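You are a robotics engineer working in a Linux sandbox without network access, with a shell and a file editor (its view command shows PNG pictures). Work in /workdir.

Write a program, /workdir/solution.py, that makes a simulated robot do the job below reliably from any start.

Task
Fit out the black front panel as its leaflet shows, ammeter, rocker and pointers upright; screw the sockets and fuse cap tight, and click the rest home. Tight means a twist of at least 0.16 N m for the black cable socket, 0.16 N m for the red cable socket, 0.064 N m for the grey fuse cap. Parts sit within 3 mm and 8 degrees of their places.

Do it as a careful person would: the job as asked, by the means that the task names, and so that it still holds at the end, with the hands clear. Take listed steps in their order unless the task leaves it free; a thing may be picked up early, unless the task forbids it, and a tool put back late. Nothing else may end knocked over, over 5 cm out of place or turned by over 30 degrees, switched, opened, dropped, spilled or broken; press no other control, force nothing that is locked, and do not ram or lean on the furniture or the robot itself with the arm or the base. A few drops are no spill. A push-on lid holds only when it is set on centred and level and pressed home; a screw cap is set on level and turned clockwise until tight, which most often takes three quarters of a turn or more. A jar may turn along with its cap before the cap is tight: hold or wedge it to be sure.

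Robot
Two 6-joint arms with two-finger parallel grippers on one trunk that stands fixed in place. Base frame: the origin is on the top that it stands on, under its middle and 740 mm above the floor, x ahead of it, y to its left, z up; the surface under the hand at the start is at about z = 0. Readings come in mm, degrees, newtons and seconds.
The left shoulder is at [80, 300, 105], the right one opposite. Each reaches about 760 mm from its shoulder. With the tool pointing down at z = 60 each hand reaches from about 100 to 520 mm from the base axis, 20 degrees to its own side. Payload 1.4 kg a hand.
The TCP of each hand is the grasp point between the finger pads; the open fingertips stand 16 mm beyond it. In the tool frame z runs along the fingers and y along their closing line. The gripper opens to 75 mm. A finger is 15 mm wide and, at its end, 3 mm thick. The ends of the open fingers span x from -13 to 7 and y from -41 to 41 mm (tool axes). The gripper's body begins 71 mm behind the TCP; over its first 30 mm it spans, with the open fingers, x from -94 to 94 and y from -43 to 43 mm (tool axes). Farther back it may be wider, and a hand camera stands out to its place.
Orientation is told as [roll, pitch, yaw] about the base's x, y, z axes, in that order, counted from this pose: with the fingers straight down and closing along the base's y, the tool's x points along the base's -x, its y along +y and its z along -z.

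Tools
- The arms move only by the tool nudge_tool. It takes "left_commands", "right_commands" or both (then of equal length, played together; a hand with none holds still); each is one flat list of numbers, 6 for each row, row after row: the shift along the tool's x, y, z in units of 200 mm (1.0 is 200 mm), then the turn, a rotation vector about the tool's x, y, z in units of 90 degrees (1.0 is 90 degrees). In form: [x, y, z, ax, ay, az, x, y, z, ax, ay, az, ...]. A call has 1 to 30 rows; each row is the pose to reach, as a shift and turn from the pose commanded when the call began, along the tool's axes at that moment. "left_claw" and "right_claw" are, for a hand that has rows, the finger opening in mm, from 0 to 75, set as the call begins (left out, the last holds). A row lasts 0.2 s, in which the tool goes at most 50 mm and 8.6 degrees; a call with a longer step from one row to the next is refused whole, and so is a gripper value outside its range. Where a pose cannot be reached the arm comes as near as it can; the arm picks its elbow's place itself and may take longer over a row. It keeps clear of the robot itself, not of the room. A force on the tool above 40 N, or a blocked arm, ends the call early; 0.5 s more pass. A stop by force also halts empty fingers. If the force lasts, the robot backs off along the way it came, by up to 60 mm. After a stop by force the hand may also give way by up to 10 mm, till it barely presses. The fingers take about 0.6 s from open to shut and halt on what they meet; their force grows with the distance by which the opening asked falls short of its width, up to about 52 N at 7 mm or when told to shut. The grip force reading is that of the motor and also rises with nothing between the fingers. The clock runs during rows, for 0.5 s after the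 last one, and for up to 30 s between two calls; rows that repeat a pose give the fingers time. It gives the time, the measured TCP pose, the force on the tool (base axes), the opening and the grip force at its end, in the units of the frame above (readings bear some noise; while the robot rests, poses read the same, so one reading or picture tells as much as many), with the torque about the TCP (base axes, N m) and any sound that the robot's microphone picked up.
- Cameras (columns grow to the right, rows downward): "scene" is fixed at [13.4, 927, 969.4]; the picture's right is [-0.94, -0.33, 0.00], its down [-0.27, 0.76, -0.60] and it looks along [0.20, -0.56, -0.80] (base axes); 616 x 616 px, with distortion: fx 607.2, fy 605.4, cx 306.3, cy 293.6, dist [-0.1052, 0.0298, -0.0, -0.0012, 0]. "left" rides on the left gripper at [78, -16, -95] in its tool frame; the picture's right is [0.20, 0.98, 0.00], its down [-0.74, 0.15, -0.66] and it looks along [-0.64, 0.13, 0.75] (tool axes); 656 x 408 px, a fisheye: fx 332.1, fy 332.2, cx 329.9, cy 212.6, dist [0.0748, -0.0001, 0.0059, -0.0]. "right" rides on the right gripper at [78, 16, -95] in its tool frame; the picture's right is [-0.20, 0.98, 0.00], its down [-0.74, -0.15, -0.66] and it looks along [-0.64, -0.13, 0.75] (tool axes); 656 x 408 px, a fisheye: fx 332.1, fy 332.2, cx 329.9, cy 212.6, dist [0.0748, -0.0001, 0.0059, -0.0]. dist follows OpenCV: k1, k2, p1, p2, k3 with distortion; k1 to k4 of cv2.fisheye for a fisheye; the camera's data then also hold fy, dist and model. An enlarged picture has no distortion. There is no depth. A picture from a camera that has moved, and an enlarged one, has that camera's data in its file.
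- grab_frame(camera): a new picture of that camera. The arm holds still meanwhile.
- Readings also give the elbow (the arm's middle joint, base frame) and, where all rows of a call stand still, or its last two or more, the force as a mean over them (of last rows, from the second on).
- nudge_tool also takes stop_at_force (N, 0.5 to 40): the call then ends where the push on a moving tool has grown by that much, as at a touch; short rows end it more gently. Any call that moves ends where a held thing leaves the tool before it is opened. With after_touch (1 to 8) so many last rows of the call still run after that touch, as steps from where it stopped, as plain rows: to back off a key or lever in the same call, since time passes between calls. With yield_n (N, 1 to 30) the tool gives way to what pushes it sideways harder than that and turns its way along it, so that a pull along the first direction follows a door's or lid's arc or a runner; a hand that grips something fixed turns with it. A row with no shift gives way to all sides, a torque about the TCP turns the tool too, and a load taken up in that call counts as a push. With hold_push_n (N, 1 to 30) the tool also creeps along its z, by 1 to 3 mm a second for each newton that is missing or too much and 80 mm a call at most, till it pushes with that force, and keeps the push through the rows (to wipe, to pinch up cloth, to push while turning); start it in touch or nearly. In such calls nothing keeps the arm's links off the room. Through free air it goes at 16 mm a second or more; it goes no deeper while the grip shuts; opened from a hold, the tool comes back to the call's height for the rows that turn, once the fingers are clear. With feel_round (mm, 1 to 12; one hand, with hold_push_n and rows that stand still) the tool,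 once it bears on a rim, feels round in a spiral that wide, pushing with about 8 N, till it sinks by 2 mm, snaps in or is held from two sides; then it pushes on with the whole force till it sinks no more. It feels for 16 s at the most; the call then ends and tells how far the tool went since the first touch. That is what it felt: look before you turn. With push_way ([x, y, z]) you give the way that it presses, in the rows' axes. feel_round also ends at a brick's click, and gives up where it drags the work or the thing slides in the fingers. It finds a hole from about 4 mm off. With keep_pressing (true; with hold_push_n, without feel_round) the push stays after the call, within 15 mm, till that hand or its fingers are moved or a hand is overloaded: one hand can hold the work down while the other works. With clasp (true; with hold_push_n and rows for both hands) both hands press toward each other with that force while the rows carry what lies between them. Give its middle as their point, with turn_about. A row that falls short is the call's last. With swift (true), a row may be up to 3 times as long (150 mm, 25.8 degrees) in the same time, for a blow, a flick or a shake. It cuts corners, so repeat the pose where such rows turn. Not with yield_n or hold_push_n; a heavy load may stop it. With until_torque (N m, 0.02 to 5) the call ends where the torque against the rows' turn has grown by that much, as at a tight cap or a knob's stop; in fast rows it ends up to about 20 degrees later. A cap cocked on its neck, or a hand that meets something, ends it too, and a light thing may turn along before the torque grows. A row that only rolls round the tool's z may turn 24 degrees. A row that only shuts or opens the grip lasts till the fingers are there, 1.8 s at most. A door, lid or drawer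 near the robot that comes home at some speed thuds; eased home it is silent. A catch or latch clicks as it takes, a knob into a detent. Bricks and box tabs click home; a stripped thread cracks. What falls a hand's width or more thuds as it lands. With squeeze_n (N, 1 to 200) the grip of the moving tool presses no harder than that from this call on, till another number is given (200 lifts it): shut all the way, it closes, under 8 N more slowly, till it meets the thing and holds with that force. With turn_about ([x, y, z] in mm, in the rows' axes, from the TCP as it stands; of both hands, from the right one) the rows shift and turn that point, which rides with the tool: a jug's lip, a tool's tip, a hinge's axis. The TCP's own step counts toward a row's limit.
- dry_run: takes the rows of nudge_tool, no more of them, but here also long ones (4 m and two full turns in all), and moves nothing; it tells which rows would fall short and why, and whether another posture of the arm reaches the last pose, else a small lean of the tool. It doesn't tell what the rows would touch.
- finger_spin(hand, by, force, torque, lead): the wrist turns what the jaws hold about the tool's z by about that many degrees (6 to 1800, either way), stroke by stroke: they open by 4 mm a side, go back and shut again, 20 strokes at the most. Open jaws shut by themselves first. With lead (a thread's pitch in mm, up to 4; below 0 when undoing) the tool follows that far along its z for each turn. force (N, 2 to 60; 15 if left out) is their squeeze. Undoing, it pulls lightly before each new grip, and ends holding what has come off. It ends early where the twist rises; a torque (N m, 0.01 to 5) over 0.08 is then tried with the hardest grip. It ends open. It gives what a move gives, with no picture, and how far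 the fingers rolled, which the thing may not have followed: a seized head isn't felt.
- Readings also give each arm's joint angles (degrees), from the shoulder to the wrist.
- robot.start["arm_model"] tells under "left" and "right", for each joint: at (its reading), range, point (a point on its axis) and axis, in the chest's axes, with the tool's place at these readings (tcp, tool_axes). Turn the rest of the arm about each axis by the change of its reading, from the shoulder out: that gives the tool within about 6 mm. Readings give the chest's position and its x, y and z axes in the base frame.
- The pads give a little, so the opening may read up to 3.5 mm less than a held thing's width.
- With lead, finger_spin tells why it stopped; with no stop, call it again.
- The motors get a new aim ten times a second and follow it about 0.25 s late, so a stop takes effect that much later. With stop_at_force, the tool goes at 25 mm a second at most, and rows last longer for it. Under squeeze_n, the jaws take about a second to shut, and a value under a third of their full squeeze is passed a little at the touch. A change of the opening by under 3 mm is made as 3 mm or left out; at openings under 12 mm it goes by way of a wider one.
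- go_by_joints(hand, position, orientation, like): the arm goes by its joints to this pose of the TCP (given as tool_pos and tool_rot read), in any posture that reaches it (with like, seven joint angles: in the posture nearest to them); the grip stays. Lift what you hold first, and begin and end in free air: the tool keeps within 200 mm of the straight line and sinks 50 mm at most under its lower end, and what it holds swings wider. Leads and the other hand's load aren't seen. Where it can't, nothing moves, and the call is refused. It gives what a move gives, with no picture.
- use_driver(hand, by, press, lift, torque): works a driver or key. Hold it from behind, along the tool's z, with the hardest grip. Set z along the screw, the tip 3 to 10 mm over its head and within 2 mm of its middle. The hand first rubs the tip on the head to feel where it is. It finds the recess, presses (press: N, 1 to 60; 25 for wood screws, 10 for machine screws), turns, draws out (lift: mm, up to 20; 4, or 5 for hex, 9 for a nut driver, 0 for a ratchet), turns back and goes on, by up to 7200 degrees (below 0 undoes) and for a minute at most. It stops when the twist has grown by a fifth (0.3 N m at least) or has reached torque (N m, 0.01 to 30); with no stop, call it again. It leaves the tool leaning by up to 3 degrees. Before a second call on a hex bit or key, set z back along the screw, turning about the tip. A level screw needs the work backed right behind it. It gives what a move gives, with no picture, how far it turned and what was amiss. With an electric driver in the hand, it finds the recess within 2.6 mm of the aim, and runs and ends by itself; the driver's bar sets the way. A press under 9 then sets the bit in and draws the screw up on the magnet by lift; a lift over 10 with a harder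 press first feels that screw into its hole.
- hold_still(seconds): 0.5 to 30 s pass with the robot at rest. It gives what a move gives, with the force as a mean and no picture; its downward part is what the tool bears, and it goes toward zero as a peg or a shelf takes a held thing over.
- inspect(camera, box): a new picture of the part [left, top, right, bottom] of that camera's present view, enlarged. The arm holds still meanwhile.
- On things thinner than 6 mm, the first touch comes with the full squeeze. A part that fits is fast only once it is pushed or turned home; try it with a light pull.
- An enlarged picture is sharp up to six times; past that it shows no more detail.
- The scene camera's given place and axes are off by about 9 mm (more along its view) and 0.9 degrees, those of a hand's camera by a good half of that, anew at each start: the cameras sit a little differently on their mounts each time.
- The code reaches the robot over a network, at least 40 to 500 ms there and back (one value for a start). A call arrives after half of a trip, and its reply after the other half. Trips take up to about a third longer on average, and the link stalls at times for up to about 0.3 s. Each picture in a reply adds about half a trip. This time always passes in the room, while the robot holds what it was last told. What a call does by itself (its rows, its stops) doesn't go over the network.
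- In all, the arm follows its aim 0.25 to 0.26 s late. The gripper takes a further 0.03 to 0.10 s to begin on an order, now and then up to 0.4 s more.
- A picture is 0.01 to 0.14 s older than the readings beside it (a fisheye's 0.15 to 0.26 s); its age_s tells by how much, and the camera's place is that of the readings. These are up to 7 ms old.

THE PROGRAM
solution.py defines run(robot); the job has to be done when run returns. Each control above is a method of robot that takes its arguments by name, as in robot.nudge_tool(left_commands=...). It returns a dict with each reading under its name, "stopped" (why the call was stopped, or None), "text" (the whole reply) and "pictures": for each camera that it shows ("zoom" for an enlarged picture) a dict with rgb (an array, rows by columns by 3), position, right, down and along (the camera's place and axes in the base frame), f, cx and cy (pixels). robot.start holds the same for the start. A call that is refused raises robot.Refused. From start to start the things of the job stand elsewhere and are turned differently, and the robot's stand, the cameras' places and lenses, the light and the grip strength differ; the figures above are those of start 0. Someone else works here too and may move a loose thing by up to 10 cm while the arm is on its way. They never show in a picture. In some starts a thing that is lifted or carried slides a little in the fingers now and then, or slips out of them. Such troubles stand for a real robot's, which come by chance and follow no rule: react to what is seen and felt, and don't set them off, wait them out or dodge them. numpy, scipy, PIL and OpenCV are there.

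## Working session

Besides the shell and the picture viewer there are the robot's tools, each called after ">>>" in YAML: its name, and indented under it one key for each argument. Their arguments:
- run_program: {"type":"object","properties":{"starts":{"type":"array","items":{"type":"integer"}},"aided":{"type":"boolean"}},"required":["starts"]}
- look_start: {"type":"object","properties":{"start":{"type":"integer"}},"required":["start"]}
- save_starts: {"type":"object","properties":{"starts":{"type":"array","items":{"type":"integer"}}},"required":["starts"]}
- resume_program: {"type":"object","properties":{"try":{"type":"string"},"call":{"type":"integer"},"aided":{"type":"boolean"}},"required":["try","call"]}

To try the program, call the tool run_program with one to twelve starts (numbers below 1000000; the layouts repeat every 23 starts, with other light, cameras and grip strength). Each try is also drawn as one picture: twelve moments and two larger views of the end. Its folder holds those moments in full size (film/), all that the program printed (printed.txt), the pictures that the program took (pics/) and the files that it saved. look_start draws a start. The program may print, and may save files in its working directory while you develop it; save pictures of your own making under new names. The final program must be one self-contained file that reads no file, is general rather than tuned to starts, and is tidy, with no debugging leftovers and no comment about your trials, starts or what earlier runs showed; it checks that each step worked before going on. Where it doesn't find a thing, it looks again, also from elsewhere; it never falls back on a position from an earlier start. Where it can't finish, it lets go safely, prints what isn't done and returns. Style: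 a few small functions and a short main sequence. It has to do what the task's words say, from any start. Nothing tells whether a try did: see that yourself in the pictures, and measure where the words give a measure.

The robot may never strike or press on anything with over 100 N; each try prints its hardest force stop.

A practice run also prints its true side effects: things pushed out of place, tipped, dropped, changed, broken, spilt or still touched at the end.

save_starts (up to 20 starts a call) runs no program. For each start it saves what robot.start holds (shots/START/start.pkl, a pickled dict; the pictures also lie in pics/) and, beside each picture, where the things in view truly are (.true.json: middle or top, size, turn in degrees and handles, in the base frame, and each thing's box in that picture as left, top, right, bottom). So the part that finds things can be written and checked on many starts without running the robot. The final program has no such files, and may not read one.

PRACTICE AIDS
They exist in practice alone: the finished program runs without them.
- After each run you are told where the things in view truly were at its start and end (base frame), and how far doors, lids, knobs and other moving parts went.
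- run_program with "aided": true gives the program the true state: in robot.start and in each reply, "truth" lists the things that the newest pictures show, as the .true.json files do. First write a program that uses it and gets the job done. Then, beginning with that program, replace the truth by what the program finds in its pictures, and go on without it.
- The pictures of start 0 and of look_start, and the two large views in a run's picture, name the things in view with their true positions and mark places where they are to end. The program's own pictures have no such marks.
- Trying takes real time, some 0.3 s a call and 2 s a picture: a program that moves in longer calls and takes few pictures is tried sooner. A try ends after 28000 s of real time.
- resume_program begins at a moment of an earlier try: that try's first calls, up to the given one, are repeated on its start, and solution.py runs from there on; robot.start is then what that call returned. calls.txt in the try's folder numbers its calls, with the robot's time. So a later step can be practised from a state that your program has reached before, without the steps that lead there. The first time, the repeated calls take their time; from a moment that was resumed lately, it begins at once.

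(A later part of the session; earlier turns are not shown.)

```bash
cd /workdir/dev; cat geo.py kin.py vis.py models.py
```

```text
import re
from dataclasses import dataclass

import cv2
import numpy as np
from numpy.linalg import inv, norm
from scipy.ndimage import gaussian_filter1d, grey_opening
from scipy.optimize import least_squares
from scipy.spatial import ConvexHull
from scipy.spatial.transform import Rotation

# ---------------------------------------------------------------- poses (4x4, mm, degrees)


def shift(x=0.0, y=0.0, z=0.0):
    T = np.eye(4)
    T[:3, 3] = x, y, z
    return T


def turn(x=0.0, y=0.0, z=0.0):
    T = np.eye(4)
    T[:3, :3] = cv2.Rodrigues(np.radians([float(x), y, z]))[0]
    return T


def motion(v):
    return shift(*v[:3]) @ turn(*v[3:])


def upright(x, y, yaw, z=0.0):
    return shift(x, y, z) @ turn(z=yaw)


def six(T):
    """The shift and rotation vector of a pose; the inverse of motion()."""
    return np.r_[T[:3, 3], Rotation.from_matrix(T[:3, :3]).as_rotvec(degrees=True)]


def apply(T, points):
    return np.asarray(points, float) @ T[:3, :3].T + T[:3, 3]


def heading(v):
    return np.degrees(np.arctan2(v[1], v[0]))


def wrap(angle):
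    return (angle + 180) % 360 - 180


# ---------------------------------------------------------------- the left arm's kinematics

FOOT = np.array([60.0, 300.0, 105.0])
# Each joint: its offset from the joint before, its axis, its reading in the straight posture.
JOINTS = [(FOOT, (0, 0, -1), 0), ((20, 0, 0), (0, 1, 0), 0), ((0, 0, 264), (0, 1, 0), 90),
          ((245, 0, 60), (0, 1, 0), 0), ((74, 0, 0), (0, 0, 1), 90), ((0, 0, 0), (-1, 0, 0), 0)]
LOWEST, HIGHEST = np.array([-148, -88, 2, -88, 2, -118]), np.array([173, 118, 175, 88, 178, 118])
TOOL = shift(166.3, 0, -44) @ turn(y=90)
DOWN = turn(y=180)


def links(q):
    frames, T = [], np.eye(4)
    for (offset, axis, straight), angle in zip(JOINTS, q):
        T = T @ shift(*offset) @ turn(*np.multiply(axis, angle - straight))
        frames.append(T)
    return frames


def tool_at(q):
    return links(q)[-1] @ TOOL


def joints_for(T):
    """The joint angles for a tool pose (elbow up); NaN where it is out of reach."""
    wrist = (T @ inv(TOOL))[:3, 3] - FOOT
    swing = heading(wrist)
    wrist, z = apply(turn(z=-swing), [wrist, T[:3, 2]])
    pitch = np.radians(90 + wrap(heading((z[0], -z[2])) - 90))
    out, up = wrist[0] - 20 - 74 * np.cos(pitch), wrist[2] + 74 * np.sin(pitch)
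    span = np.hypot(out, up)
    cosine = (span ** 2 + 264 ** 2 - 245 ** 2 - 60 ** 2) / (2 * span * 264)
    if abs(cosine) > 1:
        return np.full(6, np.nan)
    lean = np.arctan2(out, up) - np.arccos(cosine)
    fore = np.arctan2(264 * np.cos(lean) - up, out - 264 * np.sin(lean)) + np.arctan2(60, 245)
    q = np.r_[-swing, np.degrees([lean, fore - lean + np.pi / 2, pitch - fore, np.arccos(-z[1])]), 0]
    q[5] = -heading((inv(tool_at(q)) @ T)[:3, 0])
    return q


def slack_of(q):
    """Degrees to the nearest joint limit."""
    return np.nan_to_num(np.minimum(q - LOWEST, HIGHEST - q).min(), nan=-90)


def loads(q):
    """The torque of gravity on each joint, in N m."""
    frames = links(q)
    masses = [(mass, apply(T, centre)) for T, mass, centre in zip(
        frames, (0, 1.3, 0.9, 0.46, 0.35, 0.55),
        ((0, 0, 0), (0, 0, 132), (122, 0, 54), (55, 0, 54), (35, 0, 0), (75, 0, 0)))]
    torques = []
    for k, (T, (_, axis, _)) in enumerate(zip(frames, JOINTS)):
        lever = sum(mass * (centre - T[:3, 3]) for mass, centre in masses[k:])
        axis = T[:3, :3] @ axis
        torques.append(0.00981 * (axis[1] * lever[0] - axis[0] * lever[1]))
    return np.array(torques)


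def downward(position, yaw, tilt=0.0):
    """A tool pose with the fingers down; tilt leans them away from the camera's side."""
    return shift(*position) @ turn(z=yaw) @ turn(y=-tilt) @ DOWN


def read_tool(reply):
    T = shift(*reply["left_tool_pos"])
    T[:3, :3] = Rotation.from_euler("xyz", reply["left_tool_rot"], degrees=True).as_matrix()
    return T @ DOWN


def read_camera(picture):
    T = shift(*picture["position"])
    axes = np.array([picture["right"], picture["down"], picture["along"]], float).T
    T[:3, :3] = Rotation.from_matrix(axes).as_matrix()
    return T


# ---------------------------------------------------------------- shapes


def circle(diameter, z, x=0.0, y=0.0, n=32):
    a = np.linspace(0, 2 * np.pi, n, endpoint=False)
    return np.c_[x + diameter / 2 * np.cos(a), y + diameter / 2 * np.sin(a), np.full(n, z)]


def oblong(length, width, z, x=0.0, y=0.0):
    return np.array([[x + i * length / 2, y + j * width / 2, z]
                     for i, j in ((1, 1), (-1, 1), (-1, -1), (1, -1))])


def lathe(*rings):
    return np.vstack([circle(*ring) for ring in rings])


def block(length, width, low, high, x=0.0, y=0.0):
    return np.vstack([oblong(length, width, z, x, y) for z in (low, high)])


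def trace(a, b, step):
    """Points along the line from a to b, each with the line's direction."""
    n = max(1, round(norm(b - a) / step))
    points = a + np.outer((np.arange(n) + 0.5) / n, b - a)
    return np.c_[points, np.tile((b - a) / norm(b - a), (n, 1))]


class Shape:
    """Coloured convex solids, with outlines and white strokes drawn on faces that look up."""

    def __init__(self, solids, outlines=(), strokes=(), step=1.5):
        self.solids, self.corners = solids, np.vstack([points for _, points in solids])
        self.middle = (self.corners.min(0) + self.corners.max(0)) / 2
        self.radius = norm(self.corners - self.middle, axis=1).max()
        self.planes, edges = [], []
        for _, points in solids:
            hull = ConvexHull(points)
            self.planes.append(np.unique(hull.equations.round(4), axis=0))
            normal = hull.equations[:, :3]
            for face, k in np.ndindex(*hull.neighbors.shape):
                other = hull.neighbors[face, k]
                bend = normal[face] @ normal[other]
                if other > face and bend < 0.9999:
                    ends = points[np.delete(hull.simplices[face], k)]
                    edges += [[*s, *normal[face], *normal[other], bend < 0.85, 0]
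                              for s in trace(*ends, step)]
        sides = [(a, b, 0) for loop in outlines for a, b in zip(loop, np.roll(loop, 1, 0))]
        for a, b, white in sides + [(a, b, 1) for a, b in np.array(strokes, float)]:
            edges += [[*s, 0, 0, 1, 0, 0, 1, 1, white] for s in trace(a, b, step)]
        self.edges = np.array(edges)

    def hits(self, eye, points, margin=0.0):
        """For each solid, the share of the way from eye to each point at which it is met."""
        found = []
        for planes in self.planes:
            rate = (points - eye) @ planes[:, :3].T + 1e-12
            share = -(planes[:, :3] @ eye + planes[:, 3] - margin) / rate
            enter = np.where(rate < 0, share, 0).max(1)
            found.append(np.where(enter < np.where(rate > 0, share, 9).min(1), enter, np.inf))
        return np.array(found)

    def seen_edges(self, eye):
        e = self.edges
        one, other = (((eye - e[:, :3]) * e[:, k:k + 3]).sum(1) > 0 for k in (6, 9))
        e = e[(one != other) | (one & (e[:, 12] > 0))]
        return e[self.hits(eye, e[:, :3], -0.05).min(0) > 1]


# ---------------------------------------------------------------- pictures


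def to_pixels(lens, points):
    """Where points, given in the camera's own axes, appear in its picture."""
    side = norm(points[..., :2], axis=-1, keepdims=True) + 1e-9
    if "dist" in lens:
        angle = np.arctan2(side, points[..., 2:])
        radius = angle * np.polyval([*lens["dist"][3::-1], 1], angle ** 2)
    else:
        radius = side / np.maximum(points[..., 2:], 1e-3)
    focal = lens["f"], lens.get("fy", lens["f"])
    return points[..., :2] / side * radius * focal + (lens["cx"], lens["cy"])


class View:
    """A picture, the pose of its camera and the (shape, pose) pairs that block its sight."""

    def __init__(self, picture, camera, screens=()):
        self.lens, self.camera, self.screens = picture, camera, list(screens)
        self.rgb = cv2.GaussianBlur(picture["rgb"].astype(np.float32), (0, 0), 0.7)
        self.clear = np.pad(np.ones(np.subtract(self.rgb.shape[:2], 2), np.float32), 1)
        for shape, pose in self.screens:
            self.cover(shape, pose)

    def cover(self, shape, pose):
        """Strikes what a shape hides out of the map of clear pixels."""
        for _, points in shape.solids:
            points = apply(pose, points)
            chords = np.linspace(points[:, None], points[None], 7).reshape(-1, 3)
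            hull = cv2.convexHull(np.int32(np.clip(self.pixels(chords), -9999, 9999)))
            cv2.fillConvexPoly(self.clear, hull, 0)
            cv2.polylines(self.clear, [hull], True, 0, int(self.lens["f"] / 60))

    @property
    def table(self):
        """The colour of the table: that of most of the plain, lighter pixels."""
        rgb = self.rgb[::6, ::6][self.clear[::6, ::6] > 0]
        light = rgb.min(1)
        return np.median(rgb[light >= np.percentile(light, 40)], 0)

    def pixels(self, points):
        return to_pixels(self.lens, apply(inv(self.camera), points))

    def sample(self, pixels, image=None):
        maps = pixels.astype(np.float32)
        return cv2.remap(self.rgb if image is None else image, maps[..., 0], maps[..., 1],
                         cv2.INTER_LINEAR, borderMode=cv2.BORDER_REPLICATE)

    def shows(self, points):
        u = self.pixels(points)
        seen = ((u > 3) & (u < np.array(self.rgb.shape[1::-1]) - 4)).all(1)
        for shape, pose in self.screens:
            back = inv(pose)
            seen &= shape.hits(apply(back, self.camera[:3, 3]), apply(back, points), 1.5).min(0) > 1
        return seen

    def edges(self, shape, pose):
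        """Visible edge points of a shape, their pixels, normals and which are white strokes."""
        e = shape.seen_edges((inv(pose) @ self.camera)[:3, 3])
        e = e[self.shows(apply(pose, e[:, :3]))]
        u = self.pixels(apply(pose, e[:, :3]))
        along = self.pixels(apply(pose, e[:, :3] + 0.1 * e[:, 3:6])) - u
        across = along[:, ::-1] * (1, -1) / (norm(along, axis=1, keepdims=True) + 1e-9)
        return e[:, :3], u, across, e[:, 13] > 0

    def scale(self, pose):
        """Pixels to the millimetre at a pose."""
        return self.lens["f"] / norm(pose[:3, 3] - self.camera[:3, 3])


def match_edges(view, shape, pose, reach):
    """Looks across each visible edge, up to reach mm, for where the picture has it."""
    points, u, across, white = view.edges(shape, pose)
    if len(points) < 8:
        return None
    scale = view.scale(pose)
    span = max(reach * scale, 2.0)
    steps = np.arange(-int(2 * span + 3 * scale) - 8, int(2 * span + 3 * scale) + 9) / 2
    profile = np.sqrt(view.sample(u[:, None] + steps[:, None] * across[:, None]) + 10)
    blur = 2 * max(0.8, span / 10)
    strength = norm(gaussian_filter1d(profile, blur, 1, order=1), axis=2) * blur
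    line = gaussian_filter1d(profile.min(2), 2 * max(0.6, 0.4 * scale), 1)
    line -= grey_opening(line, size=(1, int(2 * max(6, 3.5 * scale)) | 1))
    strength[white] = line[white] / 2
    left, peak, right = strength[:, :-2], strength[:, 1:-1], strength[:, 2:]
    steps = steps[1:-1]
    peaks = peak * ((peak >= left) & (peak > right) & (abs(steps) <= span))
    best = np.arange(len(u)), (np.sqrt(peaks) * np.exp(-(steps / span) ** 2)).argmax(1)
    bulge = (right - left)[best] / np.maximum(2 * peak - left - right, 1e-6)[best]
    offset = steps[best[1]] + np.clip(bulge, -1, 1) / 4
    weight = peaks[best] ** 2 / (peaks[best] ** 2 + 0.25 ** 2)
    return points, across, (u * across).sum(1) + offset, weight, max(span / 4, 0.5)


def align(view, shape, start, slack, tries=1500):
    """The pose near start whose white strokes best cover the picture's, by a narrowing search."""
    rng, size = np.random.default_rng(0), view.scale(start)
    grey = np.sqrt(view.rgb.min(2) + 10)
    ground = cv2.morphologyEx(grey, cv2.MORPH_OPEN, np.ones((int(max(6, 4 * size)) | 1,) * 2))
    marks = (grey - ground > 1) & (ground < 0.85 * np.percentile(grey, 95))
    gap = cv2.distanceTransform((~marks).astype(np.uint8), cv2.DIST_L2, 3) / size
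    eye = (inv(start) @ view.camera)[:3, 3]
    for width in (1, 0.5, 0.3, 0.2, 0.12, 0.07, 0.04):
        points, u, _, white = view.edges(shape, start)
        if white.sum() < 8:
            break
        slopes = np.array([view.pixels(apply(start @ motion(probe), points[white])) - u[white]
                           for probe in np.eye(6) * 0.01]) / 0.01
        moves = rng.normal(size=(tries, 6)) * slack * width
        moves[0] = 0
        far = view.sample(u[white] + np.tensordot(moves, slopes, 1), gap)
        start = start @ motion(moves[np.minimum(far, 1 + 5 * width).mean(1).argmin()])
    return start


def fit(view, shape, start, slack, axes=np.eye(4), reaches=(2, 1.3, 0.8, 0.5, 0.4)):
    """Lays a shape onto a picture's edges, near start (slack: six spreads along and about axes).

    Returns its pose and the share of its visible edges that the picture bears out."""
    pivot = shift(*apply(start, shape.middle) - axes[:3, 3]) @ axes
    x, support, local = np.zeros(6), 0.0, inv(pivot) @ start
    for reach in reaches:
        matches = match_edges(view, shape, pivot @ motion(x) @ local, reach)
        if matches is None:
            return start, 0.0
        points, across, aim, weight, spread = matches
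        errors = np.array([(view.pixels(apply(pivot @ motion(x + probe) @ local, points))
                            * across).sum(1) - aim for probe in np.eye(7, 6, -1) * 0.01]) / spread
        error, slope = errors[0], (errors[1:] - errors[0]).T / 0.01
        prior, change = np.diag(10 / np.square(slack)), np.zeros(6)
        for _ in range(6):
            trust = weight / (1 + (error + slope @ change) ** 2)
            change = -np.linalg.solve((slope.T * trust) @ slope + prior,
                                      (slope.T * trust) @ error + prior @ x)
        x += change
        support = np.mean(weight * (abs(error + slope @ change) < 2))
    return pivot @ motion(x) @ local, support
PANEL_TOP = 50.0


def panel_shape():
    dots = [(-2 + r * np.cos(a), y + r * np.sin(a)) for y, r in ((54, 22), (-4, 18))
            for a in np.radians(np.arange(-120, 121, 24))] + [(-103, 60), (-103, -60)]
    strokes = [((x - i, y - j, 0), (x + i, y + j, 0)) for x, y in dots
               for i, j in ((0.1, 0), (0, 0.1))]
    strokes += [((x, -82, 0), (x, 82, 0)) for x in (108.7, -34.8)]
    strokes += [((-28, y, 0), (102, y, 0)) for y in (88.8, -88.8)]
    outlines = [circle(20.3, 0, 72, y, 16) for y in (-22, -64)]
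    return Shape([("dark", block(230, 190, -20, 0))], outlines, strokes, step=4)


def finger_shape(side):
    sections = [(16, -4.5, 7, 0, 3), (-10, -27.5, 7.3, 0.5, 7), (-33, -45, 9, 1, 11),
                (-60, -93, 11, 0, 25), (-80, -94, 11, 0, 27)]
    rings = [[(x, side * y, z) for x in s[:2] for y in s[2:]] for z, *s in sections]
    return Shape([("dark", np.array(a + b, float)) for a, b in zip(rings, rings[1:])])


PANEL = panel_shape()
# The panel's base, its clamps and the rack beside it, in the panel's frame.
FIXTURE = Shape([(None, points) for points in (
    block(230, 190, -20, 0), block(262, 231, -50, -40), block(141, 37, -50, -36, y=-170),
    *(block(21, 22, -40, 5, x, y) for x in (-95, 95) for y in (-101, 101)))], step=50)
# The left arm's foot and the trunk, in the base frame.
STAND = Shape([(None, block(74, 204, 0, 20, 60, 300)), (None, lathe((70, 0), (70, 130)) + FOOT * (1, 1, 0)),
               (None, lathe((120, 0), (120, 400)))], step=50)
FINGERS = {side: finger_shape(side) for side in (1, -1)}
```

```bash
cd /workdir/dev; cat parts.py match.py
```

```text
# ---------------------------------------------------------------- the parts


@dataclass(eq=False)
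class Part:
    """A part's own frame has its origin under its middle, z up and x to the panel's top."""

    name: str
    shape: Shape
    seat: tuple          # its origin in the panel's frame when it is home
    travel: float        # how far it goes in from the first touch
    grip: float          # the height at which the pads take it
    widths: tuple        # across its y and x there; one width if it is round
    rests: tuple         # the tilts in which it lies still, the usual ones first
    usual: int = 1       # how many of those are usual
    mark: tuple = ()     # points that are light and points that are darker when it is upright
    lean: int = 15       # the most that the tool may lean from its axis to fit it
    dip: float = 9.0     # how far it is tilted to find its hole
    cup: bool = False    # it goes over its seat, not into it
    twist: float = 0.0   # N m, if it is screwed in

    def middle(self, pose):
        return apply(pose, self.shape.middle)

    def resting(self, x, y, yaw, tilt):
        T = upright(0, 0, yaw) @ turn(*tilt) @ shift(*-self.shape.middle)
        return shift(x, y, -apply(T, self.shape.corners)[:, 2].min()) @ T

    def lies(self, x, y, rests):
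        """The poses in which it may lie at a place, as far as they look different."""
        for tilt in rests:
            symmetry = 360 if 0 < max(tilt) < 180 else 90 * len(set(self.widths)) * (len(self.widths) - 1)
            for yaw in range(0, symmetry or 1, 15):
                yield self.resting(x, y, yaw, tilt)


def stroke(x0, x1, ys, z):
    return [(x, y, z) for x in np.linspace(x0, x1, 6) for y in ys]


def lens(colour, y):
    shape = Shape([("dark", lathe((7.9, 0), (9.8, 1), (9.8, 13.1))), (None, lathe((15.7, 13.1), (15.7, 15.2))),
                   (colour, lathe((13.8, 15.2), (13.8, 25.5), (11.3, 28.2), (3, 29.9)))], step=0.8)
    return Part(f"{colour} lens", shape, (72, y, -12.5), 12.5, 23.5, (14,), ((0, 95), (0, 0)), lean=30, dip=12)


def knob(colour, size, top, y):
    body = 0.85 * size
    shape = Shape([("dark", lathe((size, 0), (size, 3.2))),
                   ("dark", lathe((body, 3.2), (body, 18), (0.77 * size, 20.4))),
                   (colour, lathe((top, 20.4), (top, 21.2)))],
                  [oblong(top / 2, 2.6, 21.6, top / 4 + 1)], step=0.8)
    mark = stroke(3, top / 2 - 1.5, [0], 21.6), stroke(3, top / 2 - 1.5, (-2.6, 2.6), 21.2)
    return Part(f"{colour} knob", shape, (-2, y, 3), 12, 11, (body,), ((0, 0), (0, 99), (0, 180)), mark=mark, cup=True)


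def socket(name, colour, y):
    shape = Shape([("yellow", lathe((22, 0), (22, 15))), (colour, lathe((36.3, 15), (36.3, 17.1))),
                   (colour, lathe((33.4, 17.1), (33.4, 30.9))), ("yellow", lathe((16.7, 30.9), (16.7, 32.6)))],
                  [circle(11, 33.3, n=24)], step=1)
    return Part(name, shape, (-75, y, -15), 15, 24, (33.4,), ((0, 0), (0, 65), (0, 95), (0, 180)), lean=0, twist=0.16)


METER = Shape([("dark", block(44, 44, 0, 22)),
               ("pale", np.vstack([block(49, 49, 22, 34.6), block(52, 49, 23, 33.1), block(49, 52, 23, 33.1)]))],
              [oblong(45.5, 46, 34.8, -0.3), oblong(10, 46, 34.8, -18)])
KEY = shift(z=31.8) @ turn(y=5.7)
ROCKER = Shape([("dark", block(27, 19, 0, 18)), ("dark", block(32, 24, 18, 28)),
                ("red", np.vstack([oblong(25, 17, 28), apply(KEY, oblong(25, 17, 0))]))], step=1)
FUSE = Shape([("metal", lathe((8, 0), (10, 1), (10, 9))), ("pale", lathe((9.5, 9), (9.5, 29.5))),
              ("metal", lathe((10, 29.5), (10, 37))), (None, lathe((10, 37), (8, 38)))], step=0.8)
CAP = Shape([("dark", lathe((21.6, 0), (21.6, 19.4)))], step=0.8)

PARTS = [  # in the leaflet's order
    Part("ammeter", METER, (68, 45, -22), 22, 28, (52, 52), ((0, 0), (0, 81), (0, 180)),
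         mark=(stroke(15, 21, (-18, 0, 18), 35), stroke(-21, -15, (-18, 0, 18), 35)), dip=7),
    Part("rocker", ROCKER, (2, -62, -18), 18, 23.5, (24, 32), ((0, 0), (82, 0), (0, 82), (0, 180)), 2,
         mark=(stroke(-7.5, -4.5, (-2.8, 2.8), 32.5), stroke(4.5, 7.5, (-2.8, 2.8), 31.3))),
    lens("green", -22), lens("yellow", -64),
    socket("black socket", "dark", 60), socket("red socket", "red", -60),
    Part("fuse", FUSE, (-75, 0, -16.5), 24.5, 31, (10,), ((0, 0), (0, 90)), lean=30, dip=12),
    Part("fuse cap", CAP, (-75, 0, 8), 5, 12, (21.6,), ((0, 0), (0, 90)), lean=0, cup=True, twist=0.064),
    knob("red", 36, 25.4, 54), knob("blue", 28, 19.4, -4)]
# ---------------------------------------------------------------- recognising parts

HUES = {"red": 2, "yellow": 46, "green": 138, "blue": 224}


def ramp(value, zero, one):
    return np.clip((value - zero) / (one - zero), 0, 1)


def colour_maps(rgb):
    """How well each pixel, given relative to the table's colour, suits each colour's name."""
    red, green, blue = np.moveaxis(rgb, -1, 0)
    hue, top = heading((2 * red - green - blue, 1.732 * (green - blue))), rgb.max(-1)
    vivid = ramp((top - rgb.min(-1)) / (top + 0.15), 0.14, 0.3)
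    maps = {name: vivid * ramp(abs(wrap(hue - own)), 32, 16) for name, own in HUES.items()}
    maps["dark"] = (1 - vivid) * ramp(top, 0.72, 0.5)
    maps["pale"] = 1 - vivid - maps["dark"]
    maps["metal"] = (1 - vivid) * ramp(top, 0.95, 0.82) * ramp(top, 0.2, 0.35)
    maps["round"] = maps["pale"] * ramp(top, 1.3, 1.15)
    return maps


def edge_maps(image, faint):
    """Two maps that hold each edge's direction, and its strength up to one."""
    dx, dy = (cv2.Sobel(image, -1, *order, scale=1 / 8) for order in ((1, 0), (0, 1)))
    power = (dx * dx + dy * dy).sum(2) + faint ** 2
    return (dx * dx - dy * dy).sum(2) / power, (2 * dx * dy).sum(2) / power


class Patch:
    """The piece of a view round a point, set square to the line of sight."""

    def __init__(self, view, point, radius):
        self.view, self.eye, sight = view, view.camera[:3, 3], point - view.camera[:3, 3]
        side = np.cross(view.camera[:3, 1], sight)
        self.axes = np.array([a / norm(a) for a in (side, np.cross(sight, side), sight)])
        self.fine = np.clip(0.8 * view.scale(shift(*point)), 0.8, 1.6)
        self.focal, self.half = self.fine * norm(sight), int(radius * self.fine)
        steps = np.arange(-2 * self.half, 2 * self.half + 1) / (2 * self.fine)
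        pixels = view.pixels(point + np.dstack(np.meshgrid(steps, steps)) @ self.axes[:2])
        self.rgb = cv2.pyrDown(view.sample(pixels))
        self.clear = view.sample(pixels[::2, ::2], view.clear)
        lit = self.rgb[self.clear > 0.5] / view.table
        lit = np.clip(np.percentile(lit.min(1), 65), 0.6, 1.5) if len(lit) else 1
        self.rgb /= np.float32(view.table * lit)
        self.colours = colour_maps(self.rgb)
        self.edges = edge_maps(np.sqrt(self.rgb + 0.05), 0.022)

    def pixels(self, points):
        local = (points - self.eye) @ self.axes.T
        return local[..., :2] / local[..., 2:] * self.focal + self.half

    def paint(self, shape, pose):
        """A small picture of a shape, as one mask for each colour, and that picture's corner."""
        u, level = self.pixels(apply(pose, shape.corners)), apply(inv(pose), self.eye)[2]
        corner = np.floor(u.min(0) - 4 * self.fine)
        size = np.ceil(u.max(0) + 4 * self.fine - corner).astype(int)
        names = list(dict.fromkeys(colour for colour, _ in shape.solids))
        label = np.zeros(size[::-1] * 3, np.uint8)
        for colour, points in sorted(shape.solids, key=lambda s: -abs(s[1][:, 2].mean() - level)):
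            hull = np.int32(16 * (3 * (self.pixels(apply(pose, points)) - corner) + 1))
            cv2.fillConvexPoly(label, cv2.convexHull(hull), 1 + names.index(colour), shift=4)
        return {name: cv2.resize(np.float32(label == k), size, interpolation=cv2.INTER_AREA)
                for k, name in enumerate(["round", *names])}, corner

    def match(self, shape, pose, axes, reach=25):
        """How well a shape suits the patch, and its best pose, slid along two given axes."""
        masks, corner = self.paint(shape, pose)
        if max(masks["round"].shape) > len(self.rgb):
            return 0.0, pose

        def total(image, mask):
            return cv2.matchTemplate(np.float32(image * self.clear), mask, cv2.TM_CCORR)

        def mean(found, mask, unseen):
            spare = 0.1 * mask.sum() + 12 * self.fine
            return (found + unseen * spare) / (total(1, mask) + spare)

        drawn = edge_maps(cv2.GaussianBlur(np.dstack(list(masks.values())), (0, 0), 0.6), 0.25)
        outline = mean(sum(map(total, self.edges, drawn)), np.hypot(*drawn), 0)
        rim = cv2.dilate(1 - masks["round"], np.ones((int(7 * self.fine) | 1,) * 2))
        masks["round"] *= rim
        colours = [mean(total(self.colours[name], mask), mask, 0.6)
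                   for name, mask in masks.items() if name]
        score = outline * (np.mean(colours, 0) + np.min(colours, 0)) / 2
        rows, columns = np.indices(score.shape)
        near = np.hypot(columns - corner[0], rows - corner[1]) < reach * self.fine
        _, best, _, place = cv2.minMaxLoc(score * near)
        middle = apply(pose, shape.middle)
        slope = self.pixels(middle + axes) - self.pixels(middle)
        return best, shift(*np.linalg.solve(slope.T, place - corner) @ axes) @ pose
```

```bash
cd /workdir/dev; cat arm.py panel.py bench.py
```

```text
# ---------------------------------------------------------------- the arm

# What the readings miss: joint offsets (6), sag (4), the camera's seat (6), the foot's seat (3).
USUAL_ERRORS = np.r_[np.zeros(6), 0.04, 0.04, 0.55, 0.4, np.zeros(9)]
ERROR_SPREADS = np.r_[0.01, 0.5, 0.5, 3, 3, 3, 0.04, 0.04, 0.25, 0.25,
                      6, 6, 6, 0.3, 0.3, 0.3, 2, 0.3, 0.3]
CRUISE = 140


def bend(q, errors):
    return errors[:6] + np.r_[0, errors[6:10], 0] * loads(q)


def footing(errors):
    return motion([0, 0, *errors[16:], 0])


def true_tool(read, errors):
    q = joints_for(read)
    return footing(errors) @ tool_at(q + bend(q, errors))


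def line(a, b, step=45.0, angle=7.5):
    """Poses from a (left out) straight to b."""
    v = six(inv(a) @ b)
    n = int(max(norm(v[:3]) / step, norm(v[3:]) / angle)) + 1
    return [a @ motion(v * k / n) for k in range(1, n + 1)]


def raised(T):
    """The joint angles of a pose at cruising height, over T or as near as the arm gets."""
    up = shift(z=max(CRUISE - T[2, 3], 0)) @ T
    out = np.r_[T[:2, 3] - FOOT[:2], 0]
    for share in np.linspace(0, 1, 11):
        q = joints_for(shift(*out * share * (300 / norm(out) - 1)) @ up)
        if 30 < q[2] < 150 and (norm(out) > 200 or share > 0.35):
            break
    return np.clip(q, LOWEST + 5, HIGHEST - 5)


def route(a, b):
    """Poses from a up to cruising height, across and down to b."""
    start, end = raised(a), raised(b)
    stops = [a, *map(tool_at, np.linspace(start, end, int(abs(end - start).max() / 5) + 2)), b]
    return [T for pair in zip(stops, stops[1:]) for T in line(*pair)]


def gaze(target, distance, lean=0, side=0, spin=0):
    """A tool pose with the target in the camera's clear view, nearer or leaning more if need be."""
    for nearer, more in np.ndindex(12, 8):
        T = shift(*target) @ turn(z=heading(target - FOOT)) @ turn(y=-lean - 3 * more)
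        aim = (78, -16, -95) + max(distance - 12 * nearer, 170) * np.array([-0.4, 0.1, 0.91])
        T = T @ turn(x=side) @ turn(z=spin) @ DOWN @ shift(*-aim)
        if slack_of(joints_for(T)) > 5 and joints_for(T)[1] > -48:
            return T
    return tool_at(raised(downward(target, heading(target - FOOT))))


class Arm:
    """The left arm, addressed by where its fingers truly are."""

    def __init__(self, robot):
        self.robot, self.errors, self.sightings, self.snaps = robot, USUAL_ERRORS, [], 0
        self.lens = robot.start["pictures"]["left"]
        self.mount = inv(read_tool(robot.start)) @ read_camera(self.lens)
        self.heed(robot.start)

    def heed(self, reply):
        self.reply, self.width = reply, reply["left_width"]
        self.read = self.sent = read_tool(reply)
        self.snaps += len(re.findall("heard:.*(?:snap|click)", reply["text"]))
        return reply

    @property
    def pose(self):
        return true_tool(self.read, self.errors)

    @property
    def aim(self):
        """Where the tool would be if nothing held it up."""
        return true_tool(self.sent, self.errors)

    @property
    def camera(self):
        return self.pose @ self.mount @ motion(self.errors[10:16])

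    def rows(self, poses):
        joints = [joints_for(inv(footing(self.errors)) @ T) for T in poses]
        joints = [np.clip(q - bend(q, self.errors), LOWEST + 1, HIGHEST - 1) for q in joints]
        moves = [six(inv(self.sent) @ tool_at(q)) for q in joints if np.isfinite(q).all()]
        return np.ravel(np.array(moves) / (200, 200, 200, 90, 90, 90)).tolist()

    def follow(self, poses, touching=False, **options):
        """Runs through poses. In touch the soft arm lags behind its aim, which is then kept."""
        for k in range(0, len(poses), 30):
            rows, before = self.rows(poses[k:k + 30]), self.sent
            if self.heed(self.robot.nudge_tool(left_commands=rows, **options))["stopped"]:
                break
            if touching:
                self.sent = before @ motion(np.multiply(rows[-6:], (200, 200, 200, 90, 90, 90)))

    def slide(self, *stops, step=5, **options):
        """Goes slowly through poses, in touch with something."""
        poses = [T for a, b in zip([self.aim, *stops], stops) for T in line(a, b, step, 3)]
        self.follow(poses + poses[-1:], touching=True, **options)

    def grip(self, opening, **options):
        self.follow([self.aim] * 3, touching=True, left_claw=float(min(opening, 75)), **options)

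    def move(self, goal, within=np.inf, **options):
        """Goes straight to a pose, then trims what the soft joints leave over."""
        for _ in range(3):
            self.follow(line(self.aim, goal, 25) + [goal], **options)
            if self.reply["stopped"] or norm(self.pose[:3, 3] - goal[:3, 3]) < within:
                break

    def travel(self, goal, **options):
        self.follow(route(self.aim, goal) + [goal], **options)

    def can_reach(self, *poses):
        """Asks the robot about poses near its own body, which it would stop short of."""
        if all(norm(T[:2, 3] - FOOT[:2]) > 230 and norm(T[:2, 3]) > 260 for T in poses):
            return True
        return "fall short" not in self.robot.dry_run(left_commands=self.rows(poses))["text"]

    def look(self, target=None, radius=45):
        """The hand camera's whole view, or an enlarged one of a ball round the target."""
        if target is None:
            picture = self.robot.grab_frame(camera="left")["pictures"]["left"]
        else:
            point, size = apply(inv(self.camera), target), np.array(self.lens["rgb"].shape[1::-1])
            half = np.clip(self.lens["f"] * radius / norm(point), 55, 200)
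            middle = np.clip(to_pixels(self.lens, point), half, size - half)
            box = [int(v) for v in (*(middle - half), *(middle + half))]
            picture = self.robot.inspect(camera="left", box=box)["pictures"]["zoom"]
        fingers = [(FINGERS[side], self.pose @ shift(y=side * self.width / 2)) for side in FINGERS]
        return View(picture, self.camera, fingers)

    def calibrate(self, panel):
        """Fits the arm's errors to all sightings of the panel and returns the panel's pose."""
        def misfit(x):
            errors, back = x[3:], inv(upright(*x[:3], PANEL_TOP))
            mount = self.mount @ motion(errors[10:16])
            gaps = [six(inv(seen) @ back @ true_tool(read, errors) @ mount)
                    for read, seen in self.sightings]
            return np.r_[np.ravel(np.array(gaps) / (0.6, 0.6, 0.5, 0.15, 0.15, 0.15)),
                         (errors - USUAL_ERRORS) / ERROR_SPREADS]

        start = np.r_[panel[:2, 3], heading(panel[:, 0]), self.errors]
        x = least_squares(misfit, start, loss="soft_l1", ftol=1e-4).x
        self.errors = x[3:]
        return upright(*x[:3], PANEL_TOP)
# ---------------------------------------------------------------- the panel

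PANEL_VIEWS = [(290, 10, 0, 0), (200, 0, 0, 0), (210, 0, -20, 75), (210, 25, 5, 90),
               (250, 10, 20, 30), (200, 0, 15, -70), (220, 25, -10, -80), (240, 25, -15, 0)]


def darkest_patch(view):
    """Where a dark slab of the panel's size lies on the lighter table."""
    xs, ys = np.arange(0, 700, 4.0), np.arange(0, 800, 4.0)
    cells = np.stack(np.meshgrid(xs, ys, [PANEL_TOP], indexing="ij"), -1).reshape(-1, 3)
    seen = view.shows(cells).reshape(len(xs), -1)
    grey = view.sample(view.pixels(cells).reshape(len(xs), -1, 2)).max(2)
    dark = np.where(grey < 0.62 * np.percentile(grey[seen], 75), 1.0, -1.0) * seen
    inner, outer = (cv2.boxFilter(dark, -1, size, normalize=False) for size in ((47, 57), (67, 77)))
    score = (2 * inner - outer) * np.outer(abs(xs - 330) < 130, abs(ys - 400) < 200)
    i, j = np.unravel_index(score.argmax(), dark.shape)
    return shift(xs[i], ys[j], PANEL_TOP)


def sight_panel(arm, view, guess, doubt):
    """Fits the panel near a guess that may be off by doubt mm; a good fit counts as a sighting."""
    rng, best = np.random.default_rng(0), (guess, 0.0)
    for k in range(1 + int(doubt / 2)):
        start = guess @ shift(*rng.normal(size=2) * doubt * min(k, 1))
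        start = align(view, PANEL, start, doubt * np.array([1, 1, 0.4, 0.17, 0.17, 0.17]))
        found = fit(view, PANEL, start, (30, 30, 20, 6, 6, 6), reaches=(3, 2, 1.5, 1, 0.5, 0.5))
        best = max(best, found, key=lambda pair: pair[1])
        if best[1] > 0.72:
            break
    note("panel", six(best[0]), best[1], k)
    if best[1] < 0.6:
        return None
    arm.sightings.append((arm.read, inv(best[0]) @ view.camera))
    return best[0]


def find_panel(arm):
    """Finds the panel, and calibrates the arm by looking at it from several sides."""
    panel, middle = None, np.array([330, 400, PANEL_TOP])
    for stance in PANEL_VIEWS * 2:
        arm.travel(gaze(middle, *stance), left_claw=75)
        view = arm.look()
        guess = darkest_patch(view) if panel is None else panel
        seen = sight_panel(arm, view, guess, 16 / (1 + len(arm.sightings)))
        if seen is not None:
            panel = arm.calibrate(seen)
            middle = panel[:3, 3]
        if len(arm.sightings) == len(PANEL_VIEWS):
            break
    return panel
# ---------------------------------------------------------------- the loose parts on the table

FLAT = np.eye(3)[:2]
TABLE = np.stack(np.meshgrid(np.arange(20, 560, 4.0), np.arange(-180, 820, 4.0), 12.0,
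                             indexing="ij"), -1)[:, :, 0]
# Bearing and range from the arm's foot, then the stance of the look.
SURVEY = [(-50, 200, 280, -5), (-42, 420, 350, 10), (-15, 470, 350, 10), (15, 260, 330, 0, -20, 90),
          (45, 430, 350, 10), (65, 220, 280, -5), (0, 170, 280, -5)]


def polar(bearing, distance):
    return apply(upright(*FOOT[:2], bearing), (distance, 0, 0))


def things_in(views, panel):
    """The places on the table where most views show something other than its plain top."""
    busy = []
    for view in views:
        image = np.sqrt(view.rgb / view.table + 0.05)
        size = int(view.lens["f"] / 16) | 1
        plain = cv2.medianBlur(np.uint8(np.clip(image * 150, 0, 255)), 2 * size + 1) / 150
        odd = np.float32(ramp(norm(image - plain, axis=2), 0.05, 0.3)) * view.clear
        odd, u = cv2.GaussianBlur(odd, (0, 0), size / 7), view.pixels(TABLE)
        seen = (norm(TABLE - view.camera[:3, 3], axis=2) < 520) & (view.sample(u, view.clear) > 0.9)
        busy.append(np.ma.masked_where(~seen, view.sample(u, odd)))
    busy = np.ma.median(np.ma.stack(busy), 0).filled(0)
    x, y, _ = np.moveaxis(apply(inv(panel), TABLE), -1, 0)
    busy[(x > -135) & (abs(y) < 120) | (x > 135) & (abs(y) < 190)] = 0
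    busy = cv2.GaussianBlur(busy, (0, 0), 1.5)
    return TABLE[(busy == cv2.dilate(busy, np.ones((7, 7)))) & (busy > 0.05)]


def best_match(patch, shape, poses, axes=FLAT, reach=25):
    return max((patch.match(shape, pose, axes, reach) for pose in poses), key=lambda pair: pair[0])


def identify(views, place, parts, wanted):
    """For each part, how well it suits the thing at a place, and its pose there."""
    def worth(view):
        ring = view.pixels(place + circle(40, 0, n=8))[None]
        return view.scale(shift(*place)) * (view.sample(ring, view.clear).mean() - 0.4)

    patches = [Patch(view, place, 72) for view in sorted(views, key=worth)[:-4:-1] if worth(view) > 0]
    shown = {hue for hue in HUES for patch in patches if patch.colours[hue].sum() > 20}
    for part in parts if patches else ():
        if part.name.split()[0] not in HUES.keys() - shown:
            poses = part.lies(*place[:2], part.rests if part is wanted else part.rests[:part.usual])
            score, pose = best_match(patches[0], part.shape, poses, reach=max(25, part.shape.radius))
            scores = [patch.match(part.shape, pose, FLAT, 6)[0] for patch in patches[1:]]
            yield np.mean([score, *scores]), part, oriented(patches[0].view, part, pose)


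def oriented(view, part, pose):
    """The pose, turned about the part's own axis to where its mark shows best."""
    if not part.mark or pose[2, 2] < 0.4:
        return pose
    step = 1 if len(part.widths) == 1 else 90 * len(set(part.widths))
    poses = [pose @ turn(z=angle) for angle in range(0, 360, step)]
    light, dark = (view.sample(view.pixels(np.array([apply(T, points) for T in poses]))).min(2).mean(1)
                   for points in part.mark)
    return poses[np.argmax(light - dark)]


class Bench:
    """What is known of the table: the panel, the parts still loose and other things."""

    def __init__(self, arm, panel):
        self.arm, self.panel = arm, panel
        self.loose, self.places, self.things, self.guesses = list(PARTS), {}, [], []

    def look(self, *aim):
        view = self.arm.look(*aim)
        view.cover(FIXTURE, self.panel)
        view.cover(STAND, np.eye(4))
        return view

    def seat(self, part):
        return self.panel @ shift(*part.seat)

    def survey(self, wanted=None, swing=0):
        """Looks over the whole table and notes which part each thing on it may be."""
        views = []
        for bearing, distance, *stance in SURVEY:
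            self.arm.travel(gaze(polar(bearing + swing, distance), *stance), left_claw=0)
            views.append(self.look())
        self.things, self.places = things_in(views, self.panel), {}
        self.guesses = [match for place in self.things for match in identify(views, place, self.loose, wanted)]
        self.assign()

    def assign(self):
        """Gives each loose part that has no place the best of the guesses left."""
        for score, part, pose in sorted(self.guesses, key=lambda match: -match[0]):
            taken = [p.middle(T) for p, T in self.places.items()]
            free = all(norm(part.middle(pose) - place) > 22 for place in taken)
            if score > 0.13 and free and part in self.loose and part not in self.places:
                self.places[part] = pose
                note("guess", part.name, score, part.middle(pose), pose[2, 2], heading(pose[:, 0]))
        taken = [p.middle(T) for p, T in self.places.items()]
        self.things = [place for place in self.things if all(norm(place - p) > 48 for p in taken)]

    def measure(self, part):
        """Takes a close look at a part; where it is not, that place is given up."""
        place = part.middle(self.places.pop(part))
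        self.guesses = [(score, p, T) for score, p, T in self.guesses
                        if p is not part or norm(p.middle(T) - place) > 25]
        view = self.look(place, 60)
        found = sorted(identify([view], place, self.loose, part), key=lambda match: -match[0])
        note("measure", part.name, [(p.name, round(s, 2)) for s, p, _ in found[:3]])
        for score, seen, pose in found:
            if seen is part and score > max(0.25, 0.85 * found[0][0]):
                pose, support = fit(view, part.shape, pose, (4, 4, 0.7, 1, 1, 10))
                self.places[part] = oriented(view, part, pose)
                note("  at", part.middle(pose), "low", apply(pose, part.shape.corners)[:, 2].min(), "tilt", pose[2, 2], "yaw", heading(self.places[part][:, 0]), support)
                show(view, part.shape, self.places[part], part)
                return True
        return False

    def find(self, part):
        """Looks at the places where a part may be, and over the whole table when they run out."""
        for swing in (None, 0, 12, -12):
            if swing is not None:
                self.survey(part, swing)
            for _ in range(3):
                if part in self.places:
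                    self.arm.travel(gaze(part.middle(self.places[part]), 230), left_claw=75)
                    if self.measure(part):
                        return True
                    self.assign()
        return False
```

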